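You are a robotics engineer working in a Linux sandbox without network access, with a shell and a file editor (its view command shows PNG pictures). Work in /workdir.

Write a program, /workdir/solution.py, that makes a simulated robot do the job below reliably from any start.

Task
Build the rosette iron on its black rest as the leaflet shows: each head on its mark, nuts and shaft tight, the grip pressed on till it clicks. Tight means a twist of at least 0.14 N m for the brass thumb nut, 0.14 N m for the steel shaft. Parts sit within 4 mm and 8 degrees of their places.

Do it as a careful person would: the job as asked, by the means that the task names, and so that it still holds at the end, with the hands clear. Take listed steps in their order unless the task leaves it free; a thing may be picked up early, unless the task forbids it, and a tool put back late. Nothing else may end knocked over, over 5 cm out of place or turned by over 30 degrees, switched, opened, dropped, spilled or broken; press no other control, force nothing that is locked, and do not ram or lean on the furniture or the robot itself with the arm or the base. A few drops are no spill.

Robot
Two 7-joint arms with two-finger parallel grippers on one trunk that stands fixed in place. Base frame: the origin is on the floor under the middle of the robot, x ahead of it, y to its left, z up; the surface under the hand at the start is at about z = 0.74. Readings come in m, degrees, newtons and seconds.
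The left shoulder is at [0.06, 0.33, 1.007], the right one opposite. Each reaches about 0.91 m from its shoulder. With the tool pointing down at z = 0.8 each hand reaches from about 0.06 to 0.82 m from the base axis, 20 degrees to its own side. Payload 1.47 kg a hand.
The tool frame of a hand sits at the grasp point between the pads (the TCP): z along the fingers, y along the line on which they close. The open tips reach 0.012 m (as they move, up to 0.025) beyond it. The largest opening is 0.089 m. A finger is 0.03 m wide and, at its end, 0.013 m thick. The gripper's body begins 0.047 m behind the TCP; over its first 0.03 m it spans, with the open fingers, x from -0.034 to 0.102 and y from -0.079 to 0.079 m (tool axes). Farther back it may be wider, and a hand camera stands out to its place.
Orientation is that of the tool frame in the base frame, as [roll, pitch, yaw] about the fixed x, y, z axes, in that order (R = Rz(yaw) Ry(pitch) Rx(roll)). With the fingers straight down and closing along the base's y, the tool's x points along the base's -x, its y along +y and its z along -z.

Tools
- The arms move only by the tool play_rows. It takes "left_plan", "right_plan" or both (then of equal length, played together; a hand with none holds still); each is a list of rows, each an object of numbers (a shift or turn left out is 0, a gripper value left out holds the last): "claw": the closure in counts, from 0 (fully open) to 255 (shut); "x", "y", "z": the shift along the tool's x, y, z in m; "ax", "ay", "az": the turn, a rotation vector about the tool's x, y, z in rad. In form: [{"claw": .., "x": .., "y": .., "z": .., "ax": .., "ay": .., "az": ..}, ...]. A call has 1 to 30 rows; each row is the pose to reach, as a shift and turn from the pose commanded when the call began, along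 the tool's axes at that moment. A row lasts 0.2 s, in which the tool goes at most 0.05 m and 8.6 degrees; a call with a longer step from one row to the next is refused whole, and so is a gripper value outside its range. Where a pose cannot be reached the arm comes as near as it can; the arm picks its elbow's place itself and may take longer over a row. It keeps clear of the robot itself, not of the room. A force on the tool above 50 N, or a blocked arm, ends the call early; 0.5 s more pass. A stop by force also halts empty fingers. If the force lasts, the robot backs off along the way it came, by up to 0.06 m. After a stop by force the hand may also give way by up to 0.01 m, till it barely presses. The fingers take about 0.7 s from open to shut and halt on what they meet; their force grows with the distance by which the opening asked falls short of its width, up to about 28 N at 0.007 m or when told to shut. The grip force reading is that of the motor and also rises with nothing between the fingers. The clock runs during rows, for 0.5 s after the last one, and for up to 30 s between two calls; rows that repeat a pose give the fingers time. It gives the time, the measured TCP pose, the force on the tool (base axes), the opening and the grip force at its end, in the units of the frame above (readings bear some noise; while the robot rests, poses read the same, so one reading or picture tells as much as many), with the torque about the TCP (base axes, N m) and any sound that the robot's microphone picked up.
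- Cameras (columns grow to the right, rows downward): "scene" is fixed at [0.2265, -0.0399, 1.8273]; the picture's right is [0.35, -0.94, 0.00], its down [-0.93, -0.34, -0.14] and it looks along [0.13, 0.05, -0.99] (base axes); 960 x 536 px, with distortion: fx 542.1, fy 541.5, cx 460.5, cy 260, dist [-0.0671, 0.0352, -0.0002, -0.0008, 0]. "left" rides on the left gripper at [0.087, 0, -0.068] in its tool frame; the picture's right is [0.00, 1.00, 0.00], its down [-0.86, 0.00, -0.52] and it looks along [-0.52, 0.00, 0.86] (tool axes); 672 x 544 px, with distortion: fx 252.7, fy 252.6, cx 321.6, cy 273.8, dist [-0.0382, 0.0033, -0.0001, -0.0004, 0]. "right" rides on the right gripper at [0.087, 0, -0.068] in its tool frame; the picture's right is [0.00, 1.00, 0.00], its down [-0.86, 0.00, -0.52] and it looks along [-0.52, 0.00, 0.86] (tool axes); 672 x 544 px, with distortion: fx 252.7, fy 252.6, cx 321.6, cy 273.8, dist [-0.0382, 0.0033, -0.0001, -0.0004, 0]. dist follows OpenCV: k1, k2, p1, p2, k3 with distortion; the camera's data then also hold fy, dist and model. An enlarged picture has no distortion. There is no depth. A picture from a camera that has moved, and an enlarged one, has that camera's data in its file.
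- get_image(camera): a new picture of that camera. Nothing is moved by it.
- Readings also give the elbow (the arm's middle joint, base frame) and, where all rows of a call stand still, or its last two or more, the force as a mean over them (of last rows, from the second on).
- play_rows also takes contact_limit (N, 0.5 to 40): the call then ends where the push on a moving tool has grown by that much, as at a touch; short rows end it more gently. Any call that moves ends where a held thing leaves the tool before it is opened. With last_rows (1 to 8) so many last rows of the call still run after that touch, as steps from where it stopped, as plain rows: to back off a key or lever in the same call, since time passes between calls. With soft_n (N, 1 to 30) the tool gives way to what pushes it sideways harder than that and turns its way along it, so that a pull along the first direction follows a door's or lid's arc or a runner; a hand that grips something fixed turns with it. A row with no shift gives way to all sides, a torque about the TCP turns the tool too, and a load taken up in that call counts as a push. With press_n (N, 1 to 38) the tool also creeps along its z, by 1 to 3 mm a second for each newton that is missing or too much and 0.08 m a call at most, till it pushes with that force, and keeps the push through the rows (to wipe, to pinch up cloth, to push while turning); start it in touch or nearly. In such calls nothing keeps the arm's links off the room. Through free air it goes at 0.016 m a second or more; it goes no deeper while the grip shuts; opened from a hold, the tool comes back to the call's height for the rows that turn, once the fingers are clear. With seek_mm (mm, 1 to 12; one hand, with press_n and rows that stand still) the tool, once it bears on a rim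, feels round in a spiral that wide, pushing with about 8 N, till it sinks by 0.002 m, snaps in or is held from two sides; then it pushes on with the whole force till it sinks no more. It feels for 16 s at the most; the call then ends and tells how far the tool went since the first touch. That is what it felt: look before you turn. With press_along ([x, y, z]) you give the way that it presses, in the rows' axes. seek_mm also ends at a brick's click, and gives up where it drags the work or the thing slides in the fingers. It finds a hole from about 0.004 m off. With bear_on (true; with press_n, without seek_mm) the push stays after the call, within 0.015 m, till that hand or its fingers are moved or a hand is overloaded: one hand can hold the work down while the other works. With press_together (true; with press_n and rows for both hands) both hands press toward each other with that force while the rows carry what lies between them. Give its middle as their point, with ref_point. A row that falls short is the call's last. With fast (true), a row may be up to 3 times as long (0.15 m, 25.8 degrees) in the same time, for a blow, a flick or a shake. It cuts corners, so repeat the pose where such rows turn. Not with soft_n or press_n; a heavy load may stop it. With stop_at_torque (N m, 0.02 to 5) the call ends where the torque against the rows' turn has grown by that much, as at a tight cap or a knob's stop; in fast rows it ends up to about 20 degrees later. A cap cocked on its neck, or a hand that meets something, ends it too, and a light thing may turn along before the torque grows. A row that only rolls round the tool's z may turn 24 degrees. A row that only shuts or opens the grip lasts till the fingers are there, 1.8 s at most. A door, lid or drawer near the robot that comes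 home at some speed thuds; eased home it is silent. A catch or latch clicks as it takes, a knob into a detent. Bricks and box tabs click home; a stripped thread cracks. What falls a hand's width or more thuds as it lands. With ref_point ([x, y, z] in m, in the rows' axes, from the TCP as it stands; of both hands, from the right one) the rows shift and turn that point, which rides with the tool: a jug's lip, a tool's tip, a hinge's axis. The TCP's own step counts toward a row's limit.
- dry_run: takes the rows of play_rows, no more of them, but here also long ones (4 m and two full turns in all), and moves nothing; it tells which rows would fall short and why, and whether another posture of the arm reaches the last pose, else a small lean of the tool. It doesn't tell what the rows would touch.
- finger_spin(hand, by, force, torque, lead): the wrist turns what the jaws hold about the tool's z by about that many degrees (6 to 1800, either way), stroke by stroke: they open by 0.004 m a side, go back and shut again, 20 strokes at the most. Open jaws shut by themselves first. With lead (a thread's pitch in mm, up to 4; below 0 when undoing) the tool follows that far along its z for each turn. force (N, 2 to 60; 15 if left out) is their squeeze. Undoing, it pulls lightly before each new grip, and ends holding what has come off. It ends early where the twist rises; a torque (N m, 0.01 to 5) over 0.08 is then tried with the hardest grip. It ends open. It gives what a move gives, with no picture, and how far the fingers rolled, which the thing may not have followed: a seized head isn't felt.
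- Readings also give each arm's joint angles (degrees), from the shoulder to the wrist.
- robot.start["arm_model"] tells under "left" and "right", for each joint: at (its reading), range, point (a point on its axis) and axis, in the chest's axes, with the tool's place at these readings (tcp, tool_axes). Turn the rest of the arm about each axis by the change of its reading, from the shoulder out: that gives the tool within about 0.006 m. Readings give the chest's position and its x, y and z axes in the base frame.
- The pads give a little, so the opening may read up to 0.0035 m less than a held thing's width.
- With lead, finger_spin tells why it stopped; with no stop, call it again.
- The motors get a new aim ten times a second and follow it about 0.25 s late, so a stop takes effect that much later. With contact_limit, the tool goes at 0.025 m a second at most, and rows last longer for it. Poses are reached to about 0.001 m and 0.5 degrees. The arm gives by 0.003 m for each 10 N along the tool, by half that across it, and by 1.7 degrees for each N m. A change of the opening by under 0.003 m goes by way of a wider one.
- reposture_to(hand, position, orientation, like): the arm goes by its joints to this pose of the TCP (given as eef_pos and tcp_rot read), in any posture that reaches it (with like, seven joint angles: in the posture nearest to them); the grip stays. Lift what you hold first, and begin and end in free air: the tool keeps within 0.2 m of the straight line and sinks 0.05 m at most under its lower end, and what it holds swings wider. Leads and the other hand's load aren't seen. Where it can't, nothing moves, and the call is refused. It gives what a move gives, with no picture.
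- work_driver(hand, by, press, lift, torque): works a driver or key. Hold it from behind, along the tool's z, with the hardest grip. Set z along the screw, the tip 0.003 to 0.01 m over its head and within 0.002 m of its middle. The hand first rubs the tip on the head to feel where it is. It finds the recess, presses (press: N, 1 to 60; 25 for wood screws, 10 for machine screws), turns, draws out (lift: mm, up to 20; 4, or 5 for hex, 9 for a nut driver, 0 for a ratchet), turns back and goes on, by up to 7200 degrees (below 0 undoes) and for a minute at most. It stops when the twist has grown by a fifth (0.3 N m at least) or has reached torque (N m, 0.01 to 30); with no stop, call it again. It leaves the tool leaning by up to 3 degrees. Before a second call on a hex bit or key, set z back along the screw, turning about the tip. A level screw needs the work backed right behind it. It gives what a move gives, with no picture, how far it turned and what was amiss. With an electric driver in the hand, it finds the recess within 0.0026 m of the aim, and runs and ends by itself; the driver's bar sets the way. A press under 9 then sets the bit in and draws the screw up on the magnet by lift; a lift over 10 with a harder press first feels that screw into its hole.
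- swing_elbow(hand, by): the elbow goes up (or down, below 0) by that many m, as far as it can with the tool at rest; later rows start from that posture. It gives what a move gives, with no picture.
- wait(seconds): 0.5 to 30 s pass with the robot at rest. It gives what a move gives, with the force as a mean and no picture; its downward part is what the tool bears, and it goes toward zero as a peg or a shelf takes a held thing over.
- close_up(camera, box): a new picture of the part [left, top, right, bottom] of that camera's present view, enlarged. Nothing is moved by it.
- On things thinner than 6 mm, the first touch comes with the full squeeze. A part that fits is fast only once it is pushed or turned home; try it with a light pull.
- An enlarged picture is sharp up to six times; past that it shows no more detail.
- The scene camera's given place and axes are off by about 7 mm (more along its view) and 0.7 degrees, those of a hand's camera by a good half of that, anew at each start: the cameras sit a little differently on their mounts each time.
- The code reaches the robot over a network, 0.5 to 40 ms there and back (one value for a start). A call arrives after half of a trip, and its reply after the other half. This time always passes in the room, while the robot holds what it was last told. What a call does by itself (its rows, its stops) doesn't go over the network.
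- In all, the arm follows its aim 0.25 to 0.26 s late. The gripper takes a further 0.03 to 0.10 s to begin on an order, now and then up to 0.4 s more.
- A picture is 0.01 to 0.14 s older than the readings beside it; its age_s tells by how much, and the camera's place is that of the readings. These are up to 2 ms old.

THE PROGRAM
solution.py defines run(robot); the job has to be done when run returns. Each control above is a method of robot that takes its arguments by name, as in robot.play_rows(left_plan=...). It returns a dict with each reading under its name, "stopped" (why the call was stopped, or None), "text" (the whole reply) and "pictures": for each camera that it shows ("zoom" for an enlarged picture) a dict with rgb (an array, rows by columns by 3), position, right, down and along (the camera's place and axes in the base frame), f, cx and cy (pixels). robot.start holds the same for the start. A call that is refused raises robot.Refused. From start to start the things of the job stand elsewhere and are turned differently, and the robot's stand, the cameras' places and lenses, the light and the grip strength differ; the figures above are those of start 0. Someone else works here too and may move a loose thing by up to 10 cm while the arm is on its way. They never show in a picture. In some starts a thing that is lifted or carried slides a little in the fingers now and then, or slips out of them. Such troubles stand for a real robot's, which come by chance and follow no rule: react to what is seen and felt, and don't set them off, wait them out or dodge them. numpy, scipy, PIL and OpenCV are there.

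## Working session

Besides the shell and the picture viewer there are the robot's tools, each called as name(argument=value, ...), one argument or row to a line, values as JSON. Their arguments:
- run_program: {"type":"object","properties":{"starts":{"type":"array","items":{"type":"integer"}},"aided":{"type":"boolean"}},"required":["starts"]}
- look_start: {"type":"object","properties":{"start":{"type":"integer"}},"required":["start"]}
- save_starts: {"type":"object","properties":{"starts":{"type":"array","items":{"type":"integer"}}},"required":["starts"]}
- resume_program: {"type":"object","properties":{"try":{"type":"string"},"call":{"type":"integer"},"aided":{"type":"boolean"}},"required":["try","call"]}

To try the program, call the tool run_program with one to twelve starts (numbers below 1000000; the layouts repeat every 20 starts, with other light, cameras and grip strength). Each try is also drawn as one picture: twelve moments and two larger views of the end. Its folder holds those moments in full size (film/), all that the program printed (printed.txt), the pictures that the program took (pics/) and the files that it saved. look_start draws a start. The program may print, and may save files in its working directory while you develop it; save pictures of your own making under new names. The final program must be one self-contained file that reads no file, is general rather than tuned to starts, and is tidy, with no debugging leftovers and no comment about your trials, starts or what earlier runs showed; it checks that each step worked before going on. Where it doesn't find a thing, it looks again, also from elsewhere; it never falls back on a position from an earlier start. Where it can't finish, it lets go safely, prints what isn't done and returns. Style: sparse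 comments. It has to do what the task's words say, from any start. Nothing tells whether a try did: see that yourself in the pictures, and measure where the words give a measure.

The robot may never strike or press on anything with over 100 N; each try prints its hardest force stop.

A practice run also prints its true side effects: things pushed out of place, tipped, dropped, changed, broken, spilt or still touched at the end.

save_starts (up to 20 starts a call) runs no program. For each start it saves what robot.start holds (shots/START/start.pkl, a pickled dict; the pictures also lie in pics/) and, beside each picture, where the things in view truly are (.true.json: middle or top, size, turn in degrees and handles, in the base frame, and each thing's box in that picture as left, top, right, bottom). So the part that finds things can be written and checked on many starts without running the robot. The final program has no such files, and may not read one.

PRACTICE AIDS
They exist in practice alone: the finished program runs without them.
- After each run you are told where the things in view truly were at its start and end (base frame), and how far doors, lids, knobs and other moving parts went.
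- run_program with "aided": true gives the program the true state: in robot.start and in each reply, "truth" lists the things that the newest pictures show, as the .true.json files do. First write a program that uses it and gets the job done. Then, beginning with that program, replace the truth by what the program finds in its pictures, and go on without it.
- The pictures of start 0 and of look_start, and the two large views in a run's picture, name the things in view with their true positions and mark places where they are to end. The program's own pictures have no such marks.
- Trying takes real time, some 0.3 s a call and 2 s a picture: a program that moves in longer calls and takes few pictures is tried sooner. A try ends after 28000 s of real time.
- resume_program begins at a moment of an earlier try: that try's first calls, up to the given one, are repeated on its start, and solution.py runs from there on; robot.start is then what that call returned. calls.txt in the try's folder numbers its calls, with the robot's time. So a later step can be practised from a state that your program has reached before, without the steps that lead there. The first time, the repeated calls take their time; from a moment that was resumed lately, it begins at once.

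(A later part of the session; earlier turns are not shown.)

```bash
cd /workdir; ls -lt --time-style=full-iso runs | head -8; for d in runs/01[0-5]*; do echo $d; tail -1 $d/calls.txt; cut -c1-260 $d/printed.txt; done
```

```text
total 56
drwxr-xr-x 4 agent agent 4096 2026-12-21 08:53:21.692127739 +0000 010_start20
drwxr-xr-x 4 agent agent 4096 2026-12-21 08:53:14.976127508 +0000 010_start25
drwxr-xr-x 4 agent agent 4096 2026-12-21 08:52:53.956126783 +0000 010_start38
drwxr-xr-x 4 agent agent 4096 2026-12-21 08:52:52.380126729 +0000 010_start29
drwxr-xr-x 4 agent agent 4096 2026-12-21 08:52:51.132126686 +0000 010_start39
drwxr-xr-x 4 agent agent 4096 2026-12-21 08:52:41.284126346 +0000 010_start23
drwxr-xr-x 4 agent agent 4096 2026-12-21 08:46:39.672113884 +0000 009_start2
runs/010_start20
88 108.0 s play_rows
left [0.33, np.float64(0.29), 1.08] 240 the left forearm leant on something, up to 44 N | hardest press of base, trunk or arm so far: 43 N | stopped in row 7 (left hand): the arm was blocked; the commanded pose is now the measured one [-0.015, 0.4248, 1.28]
right [ 0.36342305 -0.28689021  1.03879882] 100 hardest press of base, trunk or arm so far: 43 N [-0.0208, -0.4667, 1.2584]
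right [ 0.3085461  -0.37548042  1.04139765] 30 hardest press of base, trunk or arm so far: 43 N [-0.1525, -0.4264, 1.1883]
right [ 0.5085461  -0.37548042  1.04139765] 30 hardest press of base, trunk or arm so far: 43 N [0.0437, -0.3876, 1.2975]
right [ 0.5085461  -0.15548042  1.04139765] 30 hardest press of base, trunk or arm so far: 43 N [0.0765, -0.3413, 1.3047]
right [ 0.3085461  -0.15548042  1.04139765] 30 hardest press of base, trunk or arm so far: 43 N [-0.0565, -0.4572, 1.2505]
right [ 3.45646740e-01 -4.16053712e-04  9.20360724e-01] -10 hardest press of base, trunk or arm so far: 43 N [0.0468, -0.3094, 1.3043]
right [ 0.42439601 -0.00569832  0.90657821] 10 hardest press of base, trunk or arm so far: 43 N [0.148, -0.2722, 1.2851]
right [ 0.39619845 -0.03155968  0.90846258] 80 hardest press of base, trunk or arm so far: 43 N [0.0812, -0.3073, 1.3029]
right [ 0.44779745 -0.03759587  0.92036072] 150 hardest press of base, trunk or arm so far: 43 N [0.1729, -0.2829, 1.2774]
right [0.37854651 0.00238618 0.90657821] 150 hardest press of base, trunk or arm so far: 43 N [0.1024, -0.2863, 1.2991]
right [ 0.425 -0.255  0.895] 140 hardest press of base, trunk or arm so far: 43 N [0.0437, -0.3355, 1.3054]
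right [ 0.425 -0.255  0.895] 60 hardest press of base, trunk or arm so far: 43 N [0.0429, -0.3238, 1.3027]
right [ 0.473 -0.365  0.895] 60 hardest press of base, trunk or arm so far: 43 N [0.0864, -0.3325, 1.3024]
right [ 0.473 -0.365  0.895] 140 hardest press of base, trunk or arm so far: 43 N [0.0845, -0.3361, 1.3021]
right [ 0.288 -0.052  0.895] 140 hardest press of base, trunk or arm so far: 43 N [0.0133, -0.3277, 1.302]
right [ 0.288 -0.052  0.895] 60 hardest press of base, trunk or arm so far: 43 N [-0.0037, -0.3143, 1.2979]
right [ 0.324 -0.424  0.895] 60 hardest press of base, trunk or arm so far: 43 N [-0.0568, -0.3175, 1.2789]
right [ 0.324 -0.424  0.895] 140 hardest press of base, trunk or arm so far: 43 N [-0.0734, -0.363, 1.2738]
right [ 0.46  -0.145  0.895] 140 hardest press of base, trunk or arm so far: 43 N [0.1069, -0.3096, 1.2991]
right [ 0.46  -0.145  0.895] 60 hardest press of base, trunk or arm so far: 43 N [0.1079, -0.3081, 1.3027]
right [ 0.648 -0.335  0.895] 60 hardest press of base, trunk or arm so far: 43 N [0.2373, -0.3126, 1.243]
right [ 0.648 -0.335  0.895] 140 hardest press of base, trunk or arm so far: 43 N [0.2365, -0.333, 1.2469]
right [ 0.535 -0.243  0.92 ] 140 hardest press of base, trunk or arm so far: 43 N [0.138, -0.3216, 1.2964]
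right [ 0.535 -0.243  0.92 ] 60 hardest press of base, trunk or arm so far: 43 N [0.1398, -0.317, 1.2939]
right [ 0.574 -0.055  0.92 ] 60 hardest press of base, trunk or arm so far: 43 N [0.2151, -0.2587, 1.2534]
right [ 0.574 -0.055  0.92 ] 140 hardest press of base, trunk or arm so far: 43 N [0.2226, -0.2794, 1.2512]
right [0.33, np.float64(-0.37), 1.08] 120 hardest press of base, trunk or arm so far: 43 N [-0.0903, -0.314, 1.2638]
left [0.3085461  0.35548042 1.04139765] 330 hardest press of base, trunk or arm so far: 43 N [-0.0634, 0.3852, 1.2725]
left [0.5085461  0.35548042 1.04139765] 330 hardest press of base, trunk or arm so far: 43 N [0.1226, 0.322, 1.2942]
left [0.5085461  0.13548042 1.04139765] 330 hardest press of base, trunk or arm so far: 43 N [0.0944, 0.31, 1.3048]
left [0.3085461  0.13548042 1.04139765] 330 hardest press of base, trunk or arm so far: 43 N [-0.0692, 0.4311, 1.2584]
left [ 0.34564674 -0.01958395  0.92036072] 370 hardest press of base, trunk or arm so far: 43 N [-0.004, 0.3038, 1.297]
left [ 0.42439601 -0.01430168  0.90657821] 350 hardest press of base, trunk or arm so far: 43 N [0.1648, 0.2678, 1.2783]
left [0.39619845 0.01155968 0.90846258] 280 hardest press of base, trunk or arm so far: 43 N [0.0857, 0.2891, 1.3022]
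left [0.44779745 0.01759587 0.92036072] 210 hardest press of base, trunk or arm so far: 43 N [0.2209, 0.2893, 1.2516]
left [ 0.37854651 -0.02238618  0.90657821] 210 hardest press of base, trunk or arm so far: 43 N [0.0971, 0.2833, 1.2988]
left [0.435 0.372 0.895] 220 hardest press of base, trunk or arm so far: 43 N [0.142, 0.3359, 1.2906]
left [0.435 0.372 0.895] 300 hardest press of base, trunk or arm so far: 43 N [0.1436, 0.3357, 1.2921]
left [0.297 0.271 0.895] 300 hardest press of base, trunk or arm so far: 43 N [-0.0229, 0.3027, 1.293]
left [0.297 0.271 0.895] 220 hardest press of base, trunk or arm so far: 43 N [-0.0175, 0.3363, 1.2956]
left [0.566 0.244 0.895] 220 hardest press of base, trunk or arm so far: 43 N [0.2168, 0.2881, 1.2541]
left [0.566 0.244 0.895] 300 hardest press of base, trunk or arm so far: 43 N [0.2147, 0.2674, 1.2525]
left [0.591 0.098 0.895] 300 hardest press of base, trunk or arm so far: 43 N [0.224, 0.2202, 1.2333]
left [0.591 0.098 0.895] 220 hardest press of base, trunk or arm so far: 43 N [0.2359, 0.2408, 1.2305]
left [0.33, np.float64(0.29), 1.08] 240 hardest press of base, trunk or arm so far: 43 N [-0.0373, 0.3358, 1.2912]
runs/010_start23
88 100.1 s play_rows
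left [0.3585461  0.50548042 1.04139765] 330 left hand out of reach, approached as far as the arm can: row 6 (row 6: the arm would meet the robot's body; short by 0.003 m and 4.0 degrees) [0.3504, 0.2615, 1.0018]
left [0.5585461  0.50548042 1.04139765] 330 left hand out of reach, approached as far as the arm can: row 1 (row 1: the arm would meet the robot's body; short by 0.037 m and 0.0 degrees) [0.3502, 0.2636, 1.0018]
left [0.5585461  0.28548042 1.04139765] 330 left hand out of reach, approached as far as the arm can: row 3 (row 3: the arm would meet the robot's body; short by 0.02 m and 0.0 degrees) [0.3251, 0.1978, 0.9899]
left [0.39564674 0.13041605 0.92036072] 370 left hand out of reach, approached as far as the arm can: row 4 (row 4: the arm would meet the robot's body; short by 0.039 m and 8.0 degrees) [0.31, 0.2069, 1.1188]
left [0.47439601 0.13569832 0.90657821] 350 left hand out of reach, approached as far as the arm can: row 1 (row 1: the arm would meet the robot's body; short by 0.018 m and 7.0 degrees) [0.3096, 0.2073, 1.1173]
left [0.466 0.361 0.895] 220 the left wrist leant on something, up to 34 N | stopped in row 6 (left hand): the arm was blocked (hand on something outside); the commanded pose is now the measured one [0.0815, 0.2228, 1.2828]
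left [0.466 0.361 0.895] 300 the left wrist leant on something, up to 15 N [0.1233, 0.221, 1.2782]
left [0.491 0.528 0.895] 220 the left wrist leant on something, up to 67 N | stopped in row 4 (left hand): the arm was blocked (hand on something outside); the commanded pose is now the measured one [0.1093, 0.228, 1.2847]
left [0.33, np.float64(0.44), 1.08] 240 the left wrist leant on something, up to 155 N | hardest press of base, trunk or arm so far: 149 N | stopped in row 5 (left hand): the arm was blocked (hand on something outside); the commanded pose is now the measured o
runs/010_start25
88 95.5 s play_rows
right [0.34564674 0.14958395 0.92036072] -10 right hand out of reach, approached as far as the arm can: row 5 (row 5: joint 1 at its end (1 is at the shoulder); short by 0.035 m and 7.0 degrees) [0.2621, -0.292, 1.223]
right [0.42439601 0.14430168 0.90657821] 10 right hand out of reach, approached as far as the arm can: row 3 (row 3: joint 1 at its end (1 is at the shoulder); short by 0.005 m and 2.0 degrees) [0.3088, -0.2995, 1.1698]
right [0.37854651 0.15238618 0.90657821] 150 right hand out of reach, approached as far as the arm can: row 4 (row 4: joint 1 at its end (1 is at the shoulder); short by 0.011 m and 4.0 degrees) [0.2874, -0.2975, 1.1955]
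left [0.3085461  0.50548042 1.04139765] 330 left hand out of reach, approached as far as the arm can: row 7 (row 7: the arm would meet the robot's body; short by 0.003 m and 4.0 degrees) [0.3511, 0.2762, 0.9992]
left [0.5085461  0.50548042 1.04139765] 330 left hand out of reach, approached as far as the arm can: row 1 (row 1: the arm would meet the robot's body; short by 0.04 m and 0.0 degrees) [0.3551, 0.2754, 1.001]
left [0.5085461  0.28548042 1.04139765] 330 left hand out of reach, approached as far as the arm can: row 3 (row 3: the arm would meet the robot's body; short by 0.041 m and 0.0 degrees) [0.3359, 0.2161, 0.9922]
left [0.3085461  0.28548042 1.04139765] 330 left hand out of reach, approached as far as the arm can: row 2 (row 2: the arm would meet the robot's body; short by 0.043 m and 0.0 degrees) [0.3265, 0.2007, 1.0195]
left [0.34564674 0.13041605 0.92036072] 370 left hand out of reach, approached as far as the arm can: row 1 (row 1: the arm would meet the robot's body; short by 0.04 m and 8.0 degrees) [0.3265, 0.2007, 1.0195]
left [0.42439601 0.13569832 0.90657821] 350 left hand out of reach, approached as far as the arm can: row 1 (row 1: the arm would meet the robot's body; short by 0.016 m and 7.0 degrees) [0.3265, 0.2007, 1.0195]
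left [0.579 0.404 0.895] 300 left hand out of reach, approached as far as the arm can: row 10 (row 10: joint 7 at its end (1 is at the shoulder); short by 0.001 m and 7.0 degrees) [0.3193, 0.2076, 1.0955]
left [0.363 0.539 0.895] 300 the left wrist leant on something, up to 48 N | stopped in row 5 (left hand): the arm was blocked (hand on something outside); the commanded pose is now the measured one [0.34, 0.3233, 1.1102]
left [0.363 0.539 0.895] 220 the left wrist leant on something, up to 22 N [0.342, 0.324, 1.1108]
left [0.33, np.float64(0.44), 1.08] 240 the left wrist leant on something, up to 20 N | stopped in row 3 (left hand): the arm was blocked; the commanded pose is now the measured one [0.3341, 0.3323, 1.1275]
runs/010_start29
88 105.5 s play_rows
runs/010_start38
90 105.7 s play_rows
left [0.316 0.136 0.895] 220 the left forearm leant on something, up to 303 N | hardest press of base, trunk or arm so far: 299 N | stopped in row 4 (left hand): the arm was blocked (forearm on something outside); the commanded pose is now the measured one [0.
left [0.316 0.136 0.895] 300 hardest press of base, trunk or arm so far: 299 N [0.1419, 0.3732, 1.2903]
left [0.449 0.328 0.895] 300 the left forearm leant on something, up to 41 N | hardest press of base, trunk or arm so far: 299 N | stopped in row 3 (left hand): the arm was blocked (forearm on something outside); the commanded pose is now the measured one [0.1
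left [0.449 0.328 0.895] 220 the left forearm leant on something, up to 59 N | hardest press of base, trunk or arm so far: 299 N | stopped in row 6 (left hand): the arm was blocked; the commanded pose is now the measured one [0.1413, 0.39, 1.2864]
left [0.596 0.232 0.895] 220 hardest press of base, trunk or arm so far: 299 N [0.2387, 0.351, 1.2474]
left [0.596 0.232 0.895] 300 hardest press of base, trunk or arm so far: 299 N [0.214, 0.3234, 1.2614]
left [0.562 0.06  0.895] 300 hardest press of base, trunk or arm so far: 299 N [0.2961, 0.1973, 1.1278]
left [0.562 0.06  0.895] 220 hardest press of base, trunk or arm so far: 299 N [0.3018, 0.1969, 1.1206]
left [ 0.562 -0.01   0.895] 220 left hand out of reach, approached as far as the arm can: row 1 (row 1: the arm is stretched; short by 0.025 m and 0.0 degrees) | hardest press of base, trunk or arm so far: 299 N [0.2893, 0.1541, 1.0785]
left [ 0.562 -0.01   0.895] 300 hardest press of base, trunk or arm so far: 299 N [0.2902, 0.1603, 1.0921]
left [0.33, np.float64(0.25044999999999995), 1.08] 240 hardest press of base, trunk or arm so far: 299 N [0.026, 0.3201, 1.3014]
runs/010_start39
88 105.9 s play_rows
```

```bash
cd /workdir; ls; ls exp tools runs; cat exp/base.py; cat exp/e7.py
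```

```text
cal2.pkl
exp
pics
runs
shots
solution.py
start0
tools
v
exp:
base.py
e1.py
e2.py
e3.py
e4.py
e5.py
e6.py
e7.py

runs:
002_start2
003_start2
004_start2
005_start2
006_start2
007_start2
008_start2
009_start2
010_start20
010_start23
010_start25
010_start29
010_start38
010_start39

tools:
cal0.py
lm.py
meas.py
mont.py
ortho0.py
import time, pickle
import numpy as np, cv2
from scipy.spatial.transform import Rotation as Rot
def Rdown(yaw, tilt=0):
    return Rot.from_euler('z', yaw, degrees=True).as_matrix() @ np.diag([1., -1, -1]) @ Rot.from_euler('y', tilt, degrees=True).as_matrix()
class B:
    def __init__(s, robot):
        s.r = robot; s.last = robot.start; s.n=0; s.log=[]
    def pose(s, h):
        return np.array(s.last[h+'_eef_pos']), Rot.from_euler('xyz', s.last[h+'_tcp_rot'], degrees=True).as_matrix()
    def yaw(s,h):
        R=s.pose(h)[1]; return np.degrees(np.arctan2(R[1,0],R[0,0]))
    def rows(s, h, p, R, step=0.04, astep=8, claw=None, hold=0):
        p0, R0 = s.pose(h)
        d = R0.T @ (np.array(p) - p0); w = Rot.from_matrix(R0.T @ R).as_rotvec()
        n = int(max(1, np.ceil(np.linalg.norm(d)/step), np.ceil(np.degrees(np.linalg.norm(w))/astep)))
        out = []
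        for i in list(range(1, n+1))+[n]*hold:
            a = i/n
            r = dict(zip(['x','y','z','ax','ay','az'], map(float, np.r_[d*a, w*a])))
            if claw is not None: r['claw'] = claw
            out.append(r)
        return out
    def play(s, h, rows, **kw):
        s.last = s.r.play_rows(**{h+'_plan': rows}, **kw)
        return s.last
    def go(s, h, p, R=None, step=0.04, astep=8, claw=None, hold=0, **kw):
        if R is None: R = s.pose(h)[1]
        return s.play(h, s.rows(h, p, R, step, astep, claw, hold), **kw)
    def fine(s,h,p,R,**kw):
        s.go(h,p,R,**kw); s.go(h,p,R)
    def claw(s,h,c):
        return s.play(h,[{'claw':c}])
    def show(s, h, tag=''):
        l=s.last
        print(tag, 't',l['t'], l[h+'_eef_pos'], l[h+'_tcp_rot'], 'F',l[h+'_wrist_force'], 'M',l[h+'_moment'], 'gap',l[h+'_finger_gap'], l[h+'_grasp_force'], 'q7', l[h+'_joint angles'][6], extra(l)[:330])
    def zoom(s, cam, P, k=3):
        pic = s.cam(cam)
        u,v = project(pic, np.array(P))
        H,W = pic['rgb'].shape[:2]
        w,h = W/k/2, H/k/2
        u=np.clip(u,w,W-w); v=np.clip(v,h,H-h)
        r = s.r.close_up(camera=cam, box=[int(u-w),int(v-h),int(u+w),int(v+h)])
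        return r['pictures']['zoom']
    def cam(s, cam):
        pic = dict(s.r.start['pictures'][cam]) if not hasattr(s,'pics') else dict(s.pics[cam])
        if cam != 'scene':
            p,R = s.pose(cam)
            pic['position'] = p + R@[0.087,0,-0.068]; pic['right']=R@[0,1,0]; pic['down']=R@[-0.8556,0,-0.5177]; pic['along']=R@[-0.5177,0,0.8556]
        return pic
def extra(l):
    return ' | '.join(x for x in l['text'].split('\n') if not x.startswith(('t:','left_','right_','chest','left joints','right joints','stops so')))
def project(pic, P):
    d = P - pic['position']
    x, y = d@pic['right']/(d@pic['along']), d@pic['down']/(d@pic['along'])
    if 'dist' in pic:
        k=pic['dist']; r2=x*x+y*y; g=1+k[0]*r2+k[1]*r2*r2; x,y=x*g,y*g
    return pic['cx']+pic['f']*x, pic['cy']+pic.get('fy',pic['f'])*y
def aim(P, dist, yaw, tilt, off=(0,0)):
    "tool pose whose camera looks straight at P"
    R=Rdown(yaw,tilt)
    cam=np.array(P)-dist*(R@np.array([-0.5177,0,0.8556]))
    return cam-R@np.array([0.087,0,-0.068]),R
def over(P, dist, yaw, lean=0, tilt=0):
    "tool pose whose camera sees P at lean degrees from straight down"
    R=Rdown(yaw,tilt); x=Rdown(yaw)[:,0]; l=np.radians(lean)
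    cam=np.array(P)+dist*(np.cos(l)*np.array([0,0,1.])+np.sin(l)*x)
    return cam-R@np.array([0.087,0,-0.068]),R
def turn_go(b,h,p,R,yaw):
    "yaw given unwrapped"
    cur=b.uy.get(h,180.)
    while abs(yaw-cur)>150:
        cur+=np.sign(yaw-cur)*100
        q=b.pose(h)[0].copy(); q[2]=max(q[2],p[2])
        b.go(h,q,Rdown(cur))
    b.go(h,p,R,hold=2); b.uy[h]=yaw
def rec(b,h,pic,tag):
    b.log.append(dict(tag=tag,h=h,pic=pic,last={k:v for k,v in b.last.items() if k!='pictures'}))
def settle(b,h,p,R,n=3,tol=0.0003):
    for i in range(n):
        q,Q=b.pose(h)
        if np.linalg.norm(q-p)<tol and np.degrees(Rot.from_matrix(Q.T@R).magnitude())<0.2: break
        b.go(h,p,R); b.show(h,'  settle')
def pickyaw(y,period,centre):
    return y+period*round((centre-y)/period)
def snap(b,P,k=5):
    b.zoom('scene',P,k)
def cl(gap): return int(np.clip(round((0.0888-gap)/0.0888*255),0,255))
class A:
    def __init__(s,b,h):
        s.b=b; s.h=h; s.p,s.R=b.pose(h); s.n=1; s.yaw=(b.yaw(h)+100)%360-100 if h=='right' else (b.yaw(h)-150)%360+150
    def sync(s,reset=False):
        if reset: s.n=0
        s.n=min(s.n+1,5); p,R=s.b.pose(s.h)
        s.p=s.p+(p-s.p)/s.n; s.R=s.R@Rot.from_rotvec(Rot.from_matrix(s.R.T@R).as_rotvec()/s.n).as_matrix()
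    def go(s,p,yaw=None,step=0.04,claw=None,hold=0,free=True,**kw):
        p=np.array(p,float); yaw=s.yaw if yaw is None else yaw
        if abs(yaw-s.yaw)>160: s.go((p+s.p)/2,(yaw+s.yaw)/2)
        R=Rdown(yaw); d=s.R.T@(p-s.p); w=Rot.from_matrix(s.R.T@R).as_rotvec()
        n=int(max(1,np.ceil(np.linalg.norm(d)/step),np.ceil(np.degrees(np.linalg.norm(w))/8)))
        rows=[dict(zip(['x','y','z','ax','ay','az'],map(float,np.r_[d,w]*i/n))) for i in list(range(1,n+1))+[n]*hold]
        if claw is not None: rows[0]['claw']=claw
        r=s.b.play(s.h,rows,**kw); s.p,s.R,s.yaw=p,R,yaw
        if r['stopped'] or kw: s.p[2]=s.b.pose(s.h)[0][2]
        elif free: s.sync()
        return r
    def seek(s,mm,n,tag):
        s.b.play(s.h,[{}]*3,press_n=n,seek_mm=mm); s.sync(True); s.show(tag)
    def spin(s,tag,**kw):
        s.b.last=s.b.r.finger_spin(hand=s.h,**kw); s.sync(True); s.yaw=pickyaw(s.b.yaw(s.h),360,s.yaw); s.show(tag)
    def show(s,tag): s.b.show(s.h,tag)
    def fetch(s,P,yaw,z,gap,tag):
        s.go([*P[:2],0.93],yaw,claw=cl(gap)); s.go([*P[:2],z+0.01],step=0.03); s.go([*P[:2],z],step=0.005)
        s.b.claw(s.h,255); s.show('grip '+tag); s.go([*P[:2],0.93])
def run(robot):
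    b=B(robot); arms={h:A(b,h) for h in ('left','right')}; log=[]; truth={}
    def note(r):
        for t in r.get('truth',[]):
            key=t['name'] if 'nut' not in t['name'] else t['name']+str(np.round(np.array(t['centre'][:2])/0.02))
            truth[key]=t
    def shot(h,tag,P=None,k=2,box=None):
        if box is None:
            pic=b.cam(h); u,v=project(pic,np.array(P)); w,hh=336/k,272/k
            u=np.clip(u,w,672-w); v=np.clip(v,hh,544-hh); box=[int(u-w),int(v-hh),int(u+w),int(v+hh)]
        r=robot.close_up(camera=h,box=box); note(r); pic=dict(r['pictures']['zoom'])
        pic['rgb']=cv2.imencode('.png',pic['rgb'])[1]
        log.append(dict(tag=tag,h=h,pic=pic,truth=r.get('truth'),last={k:v for k,v in b.last.items() if k not in('pictures','truth')}))
    def tilted(a,p,yaw,tilt):
        R=Rdown(yaw,tilt); d=a.R.T@(p-a.p); w=Rot.from_matrix(a.R.T@R).as_rotvec()
        n=int(max(1,np.ceil(np.linalg.norm(d)/0.045),np.ceil(np.degrees(np.linalg.norm(w))/8.3)))
        b.play(a.h,[dict(zip(['x','y','z','ax','ay','az'],map(float,np.r_[d,w]*i/n))) for i in list(range(1,n+1))+[n]])
        a.p,a.R,a.yaw=np.array(p),R,yaw
        e=extra(b.last)
        if e: print(a.h,p,yaw,e,b.last[a.h+'_elbow'])
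    note(robot.start)
    if 'black iron rest' not in truth: note(robot.get_image(camera='right')); note(robot.get_image(camera='left'))
    rest=np.array(truth['black iron rest']['centre']) if 'black iron rest' in truth else np.array([0.45,(arms['left'].p[1]+arms['right'].p[1])/2,0.746])
    park={'left':[0.33,rest[1]+0.3,1.08],'right':[0.33,rest[1]-0.36,1.08]}
    tilted(arms['left'],park['left'],240,0)
    for h,sg in (('right',-1),('left',1)):
        a=arms[h]; y0=180+sg*60
        for dx,dy in ((-0.03,0.33),(0.17,0.33),(0.17,0.11),(-0.03,0.11)):
            p,R=over(rest+[dx,sg*dy,0],0.38,180+sg*180-sg*30,0,12)
            if abs(a.yaw-(180+sg*150))>100: tilted(a,(p+a.p)/2,180+sg*80,0)
            tilted(a,p,180+sg*150,12); shot(h,'survey',box=[156,20,492,292])
        if 'black iron rest' in truth: rest=np.array(truth['black iron rest']['centre'])
        for yaw,lean,tilt,d in ((190,0,22,0.27),(170,28,-5,0.25),(100,12,10,0.25),(30,0,22,0.27),(30,28,-5,0.25)):
            p,R=over(rest,d,180+sg*yaw,lean,tilt); tilted(a,p,180+sg*yaw,tilt); shot(h,'rest',rest,1.9)
        for n,t in list(truth.items()):
            P=np.array(t['centre'])
            if not any(w in n for w in ('head','nut','cross','guard','shaft','grip')) or (P[1]-rest[1])*sg<0: continue
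            z=0.92 if ('shaft' in n or 'grip' in n) else 0.895
            for yaw in ((40,120) if abs(a.yaw-180)<80 else (120,40)):
                tilted(a,np.r_[P[:2],z],180+sg*yaw,0); shot(h,t['name'],P,3 if 'cross' in n else 4)
                log[-1]['thing']=t
        tilted(a,park[h],180+sg*60,0)
    pickle.dump(log,open('log.pkl','wb'))
```

```bash
cd /workdir; cat tools/cal0.py; cat tools/lm.py; python3 -c "
import pickle
s=pickle.load(open('shots/0/start.pkl','rb'))
print(s.keys())
import pprint
pprint.pprint(s['arm_model'])
print(s['text'][:3000])
"
```

```text
import sys; sys.path.insert(0,'tools')
from lm import *
from scipy.spatial.transform import Rotation as Rot
from scipy.optimize import least_squares
np.set_printoptions(precision=2,suppress=True,linewidth=150)
L=pickle.load(open('runs/004_start2/log.pkl','rb'))
def cam(pic,c):
    R=np.c_[pic['right'],pic['down'],pic['along']]; U,_,V=np.linalg.svd(R); R=U@V
    return pic['position']+R@c[:3], R@Rot.from_rotvec(c[3:]).as_matrix()
def back(pic,c,uv,z,o=0.0):
    p,R=cam(pic,c); d=np.c_[(uv[:,0]+o-pic['cx'])/pic['f'],(uv[:,1]+o-pic['cy'])/pic['f'],np.ones(len(uv))]@R.T
    return p+d*((z-p[2])/d[:,2])[:,None]
def cen(P):
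    x,y=P[:,0],P[:,1]; x0,y0=x.mean(),y.mean(); x=x-x0;y=y-y0; cr=x*np.roll(y,-1)-np.roll(x,-1)*y; A=cr.sum()/2
    return np.array([x0+((x+np.roll(x,-1))*cr).sum()/6/A,y0+((y+np.roll(y,-1))*cr).sum()/6/A]),abs(A)
def marks(pic):
    im=pic['rgb'].astype(np.float32); red=im[...,0]-im[...,1]*1.0-0.0*im[...,2]
    m=((im[...,0]>1.9*im[...,1])&(im[...,0]>100)&(im[...,1]<1.7*im[...,2])).astype(np.uint8)
    n,lab,st,_=cv2.connectedComponentsWithStats(cv2.morphologyEx(m,cv2.MORPH_CLOSE,np.ones((7,7))))
    out=[]
    for k in range(1,n):
        x,y,w,h,a=st[k]
        if a<1500 or x<3 or y<3 or x+w>669 or y+h>541: continue
        lv=np.median(red[lab==k]); z=cv2.dilate((lab==k).astype(np.uint8),np.ones((7,7)))
        up=cv2.resize(red*z,None,fx=3,fy=3,interpolation=cv2.INTER_LINEAR)
        cs,_=cv2.findContours((up>lv/2).astype(np.uint8),cv2.RETR_EXTERNAL,cv2.CHAIN_APPROX_NONE)
        out.append((max(cs,key=len)[:,0]+0.5)/3-0.5)
    return out
C={}
if __name__=='__main__':
  for o in (0,0.5):
   for h in ('right','left'):
    V=[l['pic'] for l in L if l['tag']=='rest' and l['h']==h]
    obs=[]
    for i,pic in enumerate(V):
        for c in marks(pic):
            q,A=cen(back(pic,np.zeros(6),c,0.745)); d=q-[0.45,-0.01]
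            if np.abs(d).max()<0.06: obs.append((i,int(d[0]>0)*2+int(d[1]>0),c))
    def res(x):
        return np.concatenate([cen(back(V[i],x[:6],c,x[6],o))[0]-x[7+2*k:9+2*k] for i,k,c in obs])*1e3
    x0=np.r_[np.zeros(6),0.745,np.zeros(8)+[0.45,0]*4]
    s=least_squares(res,x0,x_scale=1e-3);s=least_squares(res,s.x,x_scale=1e-3,loss="cauchy",f_scale=0.2); x=s.x
    cov=np.linalg.inv(s.jac.T@s.jac)*np.mean(s.fun**2)
    print(o,h,len(obs),'rms',np.sqrt(np.mean(s.fun**2)),'t',x[:3]*1e3,'r',np.degrees(x[3:6]),'z',x[6]*1e3,'sd',np.sqrt(np.diag(cov))[:7]*1e3)
    print((x[7:].reshape(4,2)-[0.45,-0.01]).ravel()*1e3)
    r=s.fun.reshape(-1,2)
    print(np.array([r[[j for j,ob in enumerate(obs) if ob[0]==i]].mean(0) for i in range(len(V))]).T)
    C[h]=x[:7]
   if o==0: pickle.dump(C,open('cal2.pkl','wb'))
import sys,pickle,cv2,numpy as np
def mont(ims,out,cols,sc=1,labels=None):
    o=[]
    for k,im in enumerate(ims):
        im=cv2.resize(np.ascontiguousarray(im[...,::-1]),None,fx=sc,fy=sc,interpolation=cv2.INTER_AREA if sc<1 else cv2.INTER_CUBIC)
        if labels: cv2.putText(im,str(labels[k]),(3,14),0,0.5,(255,0,255),1)
        o.append(im)
    H=max(i.shape[0] for i in o);W=max(i.shape[1] for i in o)
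    rows=(len(o)+cols-1)//cols
    M=np.zeros((rows*H,cols*W,3),np.uint8)
    for k,im in enumerate(o): M[k//cols*H:k//cols*H+im.shape[0],k%cols*W:k%cols*W+im.shape[1]]=im
    cv2.imwrite(out,M)
dict_keys(['stopped', 'text', 't', 'left_eef_pos', 'left_tcp_rot', 'left_wrist_force', 'left_moment', 'left_finger_gap', 'left_grasp_force', 'left_joint angles', 'left_elbow', 'right_eef_pos', 'right_tcp_rot', 'right_wrist_force', 'right_moment', 'right_finger_gap', 'right_grasp_force', 'right_joint angles', 'right_elbow', 'chest position', 'chest axes', 'pictures', 'arm_model'])
{'left': {'at': [37.35, -22.86, -15.93, 124.43, -6.26, 77.71, -156.02],
          'axis': [[0.0, 0.0, -1.0],
                   [0.6066, 0.795, 0.0],
                   [0.3089, -0.2357, -0.9214],
                   [0.3822, 0.9179, -0.1067],
                   [-0.893, 0.3966, 0.2129],
                   [0.4059, 0.9139, -0.0001],
                   [0.0, 0.0001, 1.0]],
          'point': [[0.06, 0.33, 0.0],
                    [0.06, 0.33, 0.0],
                    [-0.0305, 0.3991, 0.27],
                    [0.0152, 0.3823, 0.2896],
                    [0.3395, 0.2475, 0.2919],
                    [0.3395, 0.2475, 0.2919],
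                    [0.4089, 0.2167, 0.195]],
          'range': [[-175.0, 175.0],
                    [-116.0, 118.0],
                    [-175.0, 175.0],
                    [-3.0, 181.0],
                    [-175.0, 175.0],
                    [-95.0, 178.0],
                    [-175.0, 175.0]],
          'slides': [False, False, False, False, False, False, False],
          'tcp': [0.4089, 0.2167, 0.0452],
          'tool_axes': [[-1.0, -0.0005, 0.0],
                        [-0.0005, 1.0, -0.0001],
                        [0.0, -0.0001, -1.0]]},
 'right': {'at': [-54.01, 40.59, 92.48, 106.26, -41.42, 79.31, -131.47],
           'axis': [[0.0, 0.0, 1.0],
                    [0.8091, 0.5877, 0.0],
                    [0.3824, -0.5264, 0.7594],
                    [-0.4809, 0.5884, 0.6501],
                    [0.6504, 0.7366, -0.1855],
                    [-0.7496, 0.6619, 0.0],
                    [0.0, 0.0, -1.0]],
           'point': [[0.06, -0.33, 0.0],
                     [0.06, -0.33, 0.0],
                     [0.172, -0.4843, 0.2225],
                     [0.2135, -0.452, 0.224],
                     [0.4818, -0.2256, 0.2175],
                     [0.4818, -0.2256, 0.2175],
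                     [0.5321, -0.1686, 0.1205]],
           'range': [[-175.0, 175.0],
                     [-116.0, 118.0],
                     [-175.0, 175.0],
                     [-3.0, 181.0],
                     [-175.0, 175.0],
                     [-95.0, 178.0],
                     [-175.0, 175.0]],
           'slides': [False, False, False, False, False, False, False],
           'tcp': [0.5321, -0.1686, -0.0293],
           'tool_axes': [[-1.0, -0.0005, 0.0],
                         [-0.0005, 1.0, 0.0],
                         [0.0, 0.0, -1.0]]}}
t: 0.0
left_eef_pos: [0.4089, 0.2169, 1.0522]
left_tcp_rot: [180.0, 0.0, -179.9]
left_wrist_force: [0.1, 0.0, -0.1]
left_moment: [0.02, 0.0, 0.02]
left_finger_gap: 0.0888
left_grasp_force: 0.1
left_joint angles: [37.3, -22.9, -15.9, 124.4, -6.3, 77.7, -156.0]
left_elbow: [0.0135, 0.3815, 1.2943]
right_eef_pos: [0.5323, -0.1685, 0.9779]
right_tcp_rot: [180.0, 0.0, -179.9]
right_wrist_force: [0.0, 0.0, -0.8]
right_moment: [0.0, -0.01, -0.03]
right_finger_gap: 0.0889
right_grasp_force: 0.0
right_joint angles: [-54.0, 40.6, 92.5, 106.3, -41.4, 79.3, -131.5]
right_elbow: [0.2166, -0.4514, 1.2314]
chest position: [-0.0001, 0.0001, 1.0071]
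chest axes: [[1.0, 0.0004, 0.0], [-0.0004, 1.0, 0.0], [0.0, 0.0, 1.0]]
```

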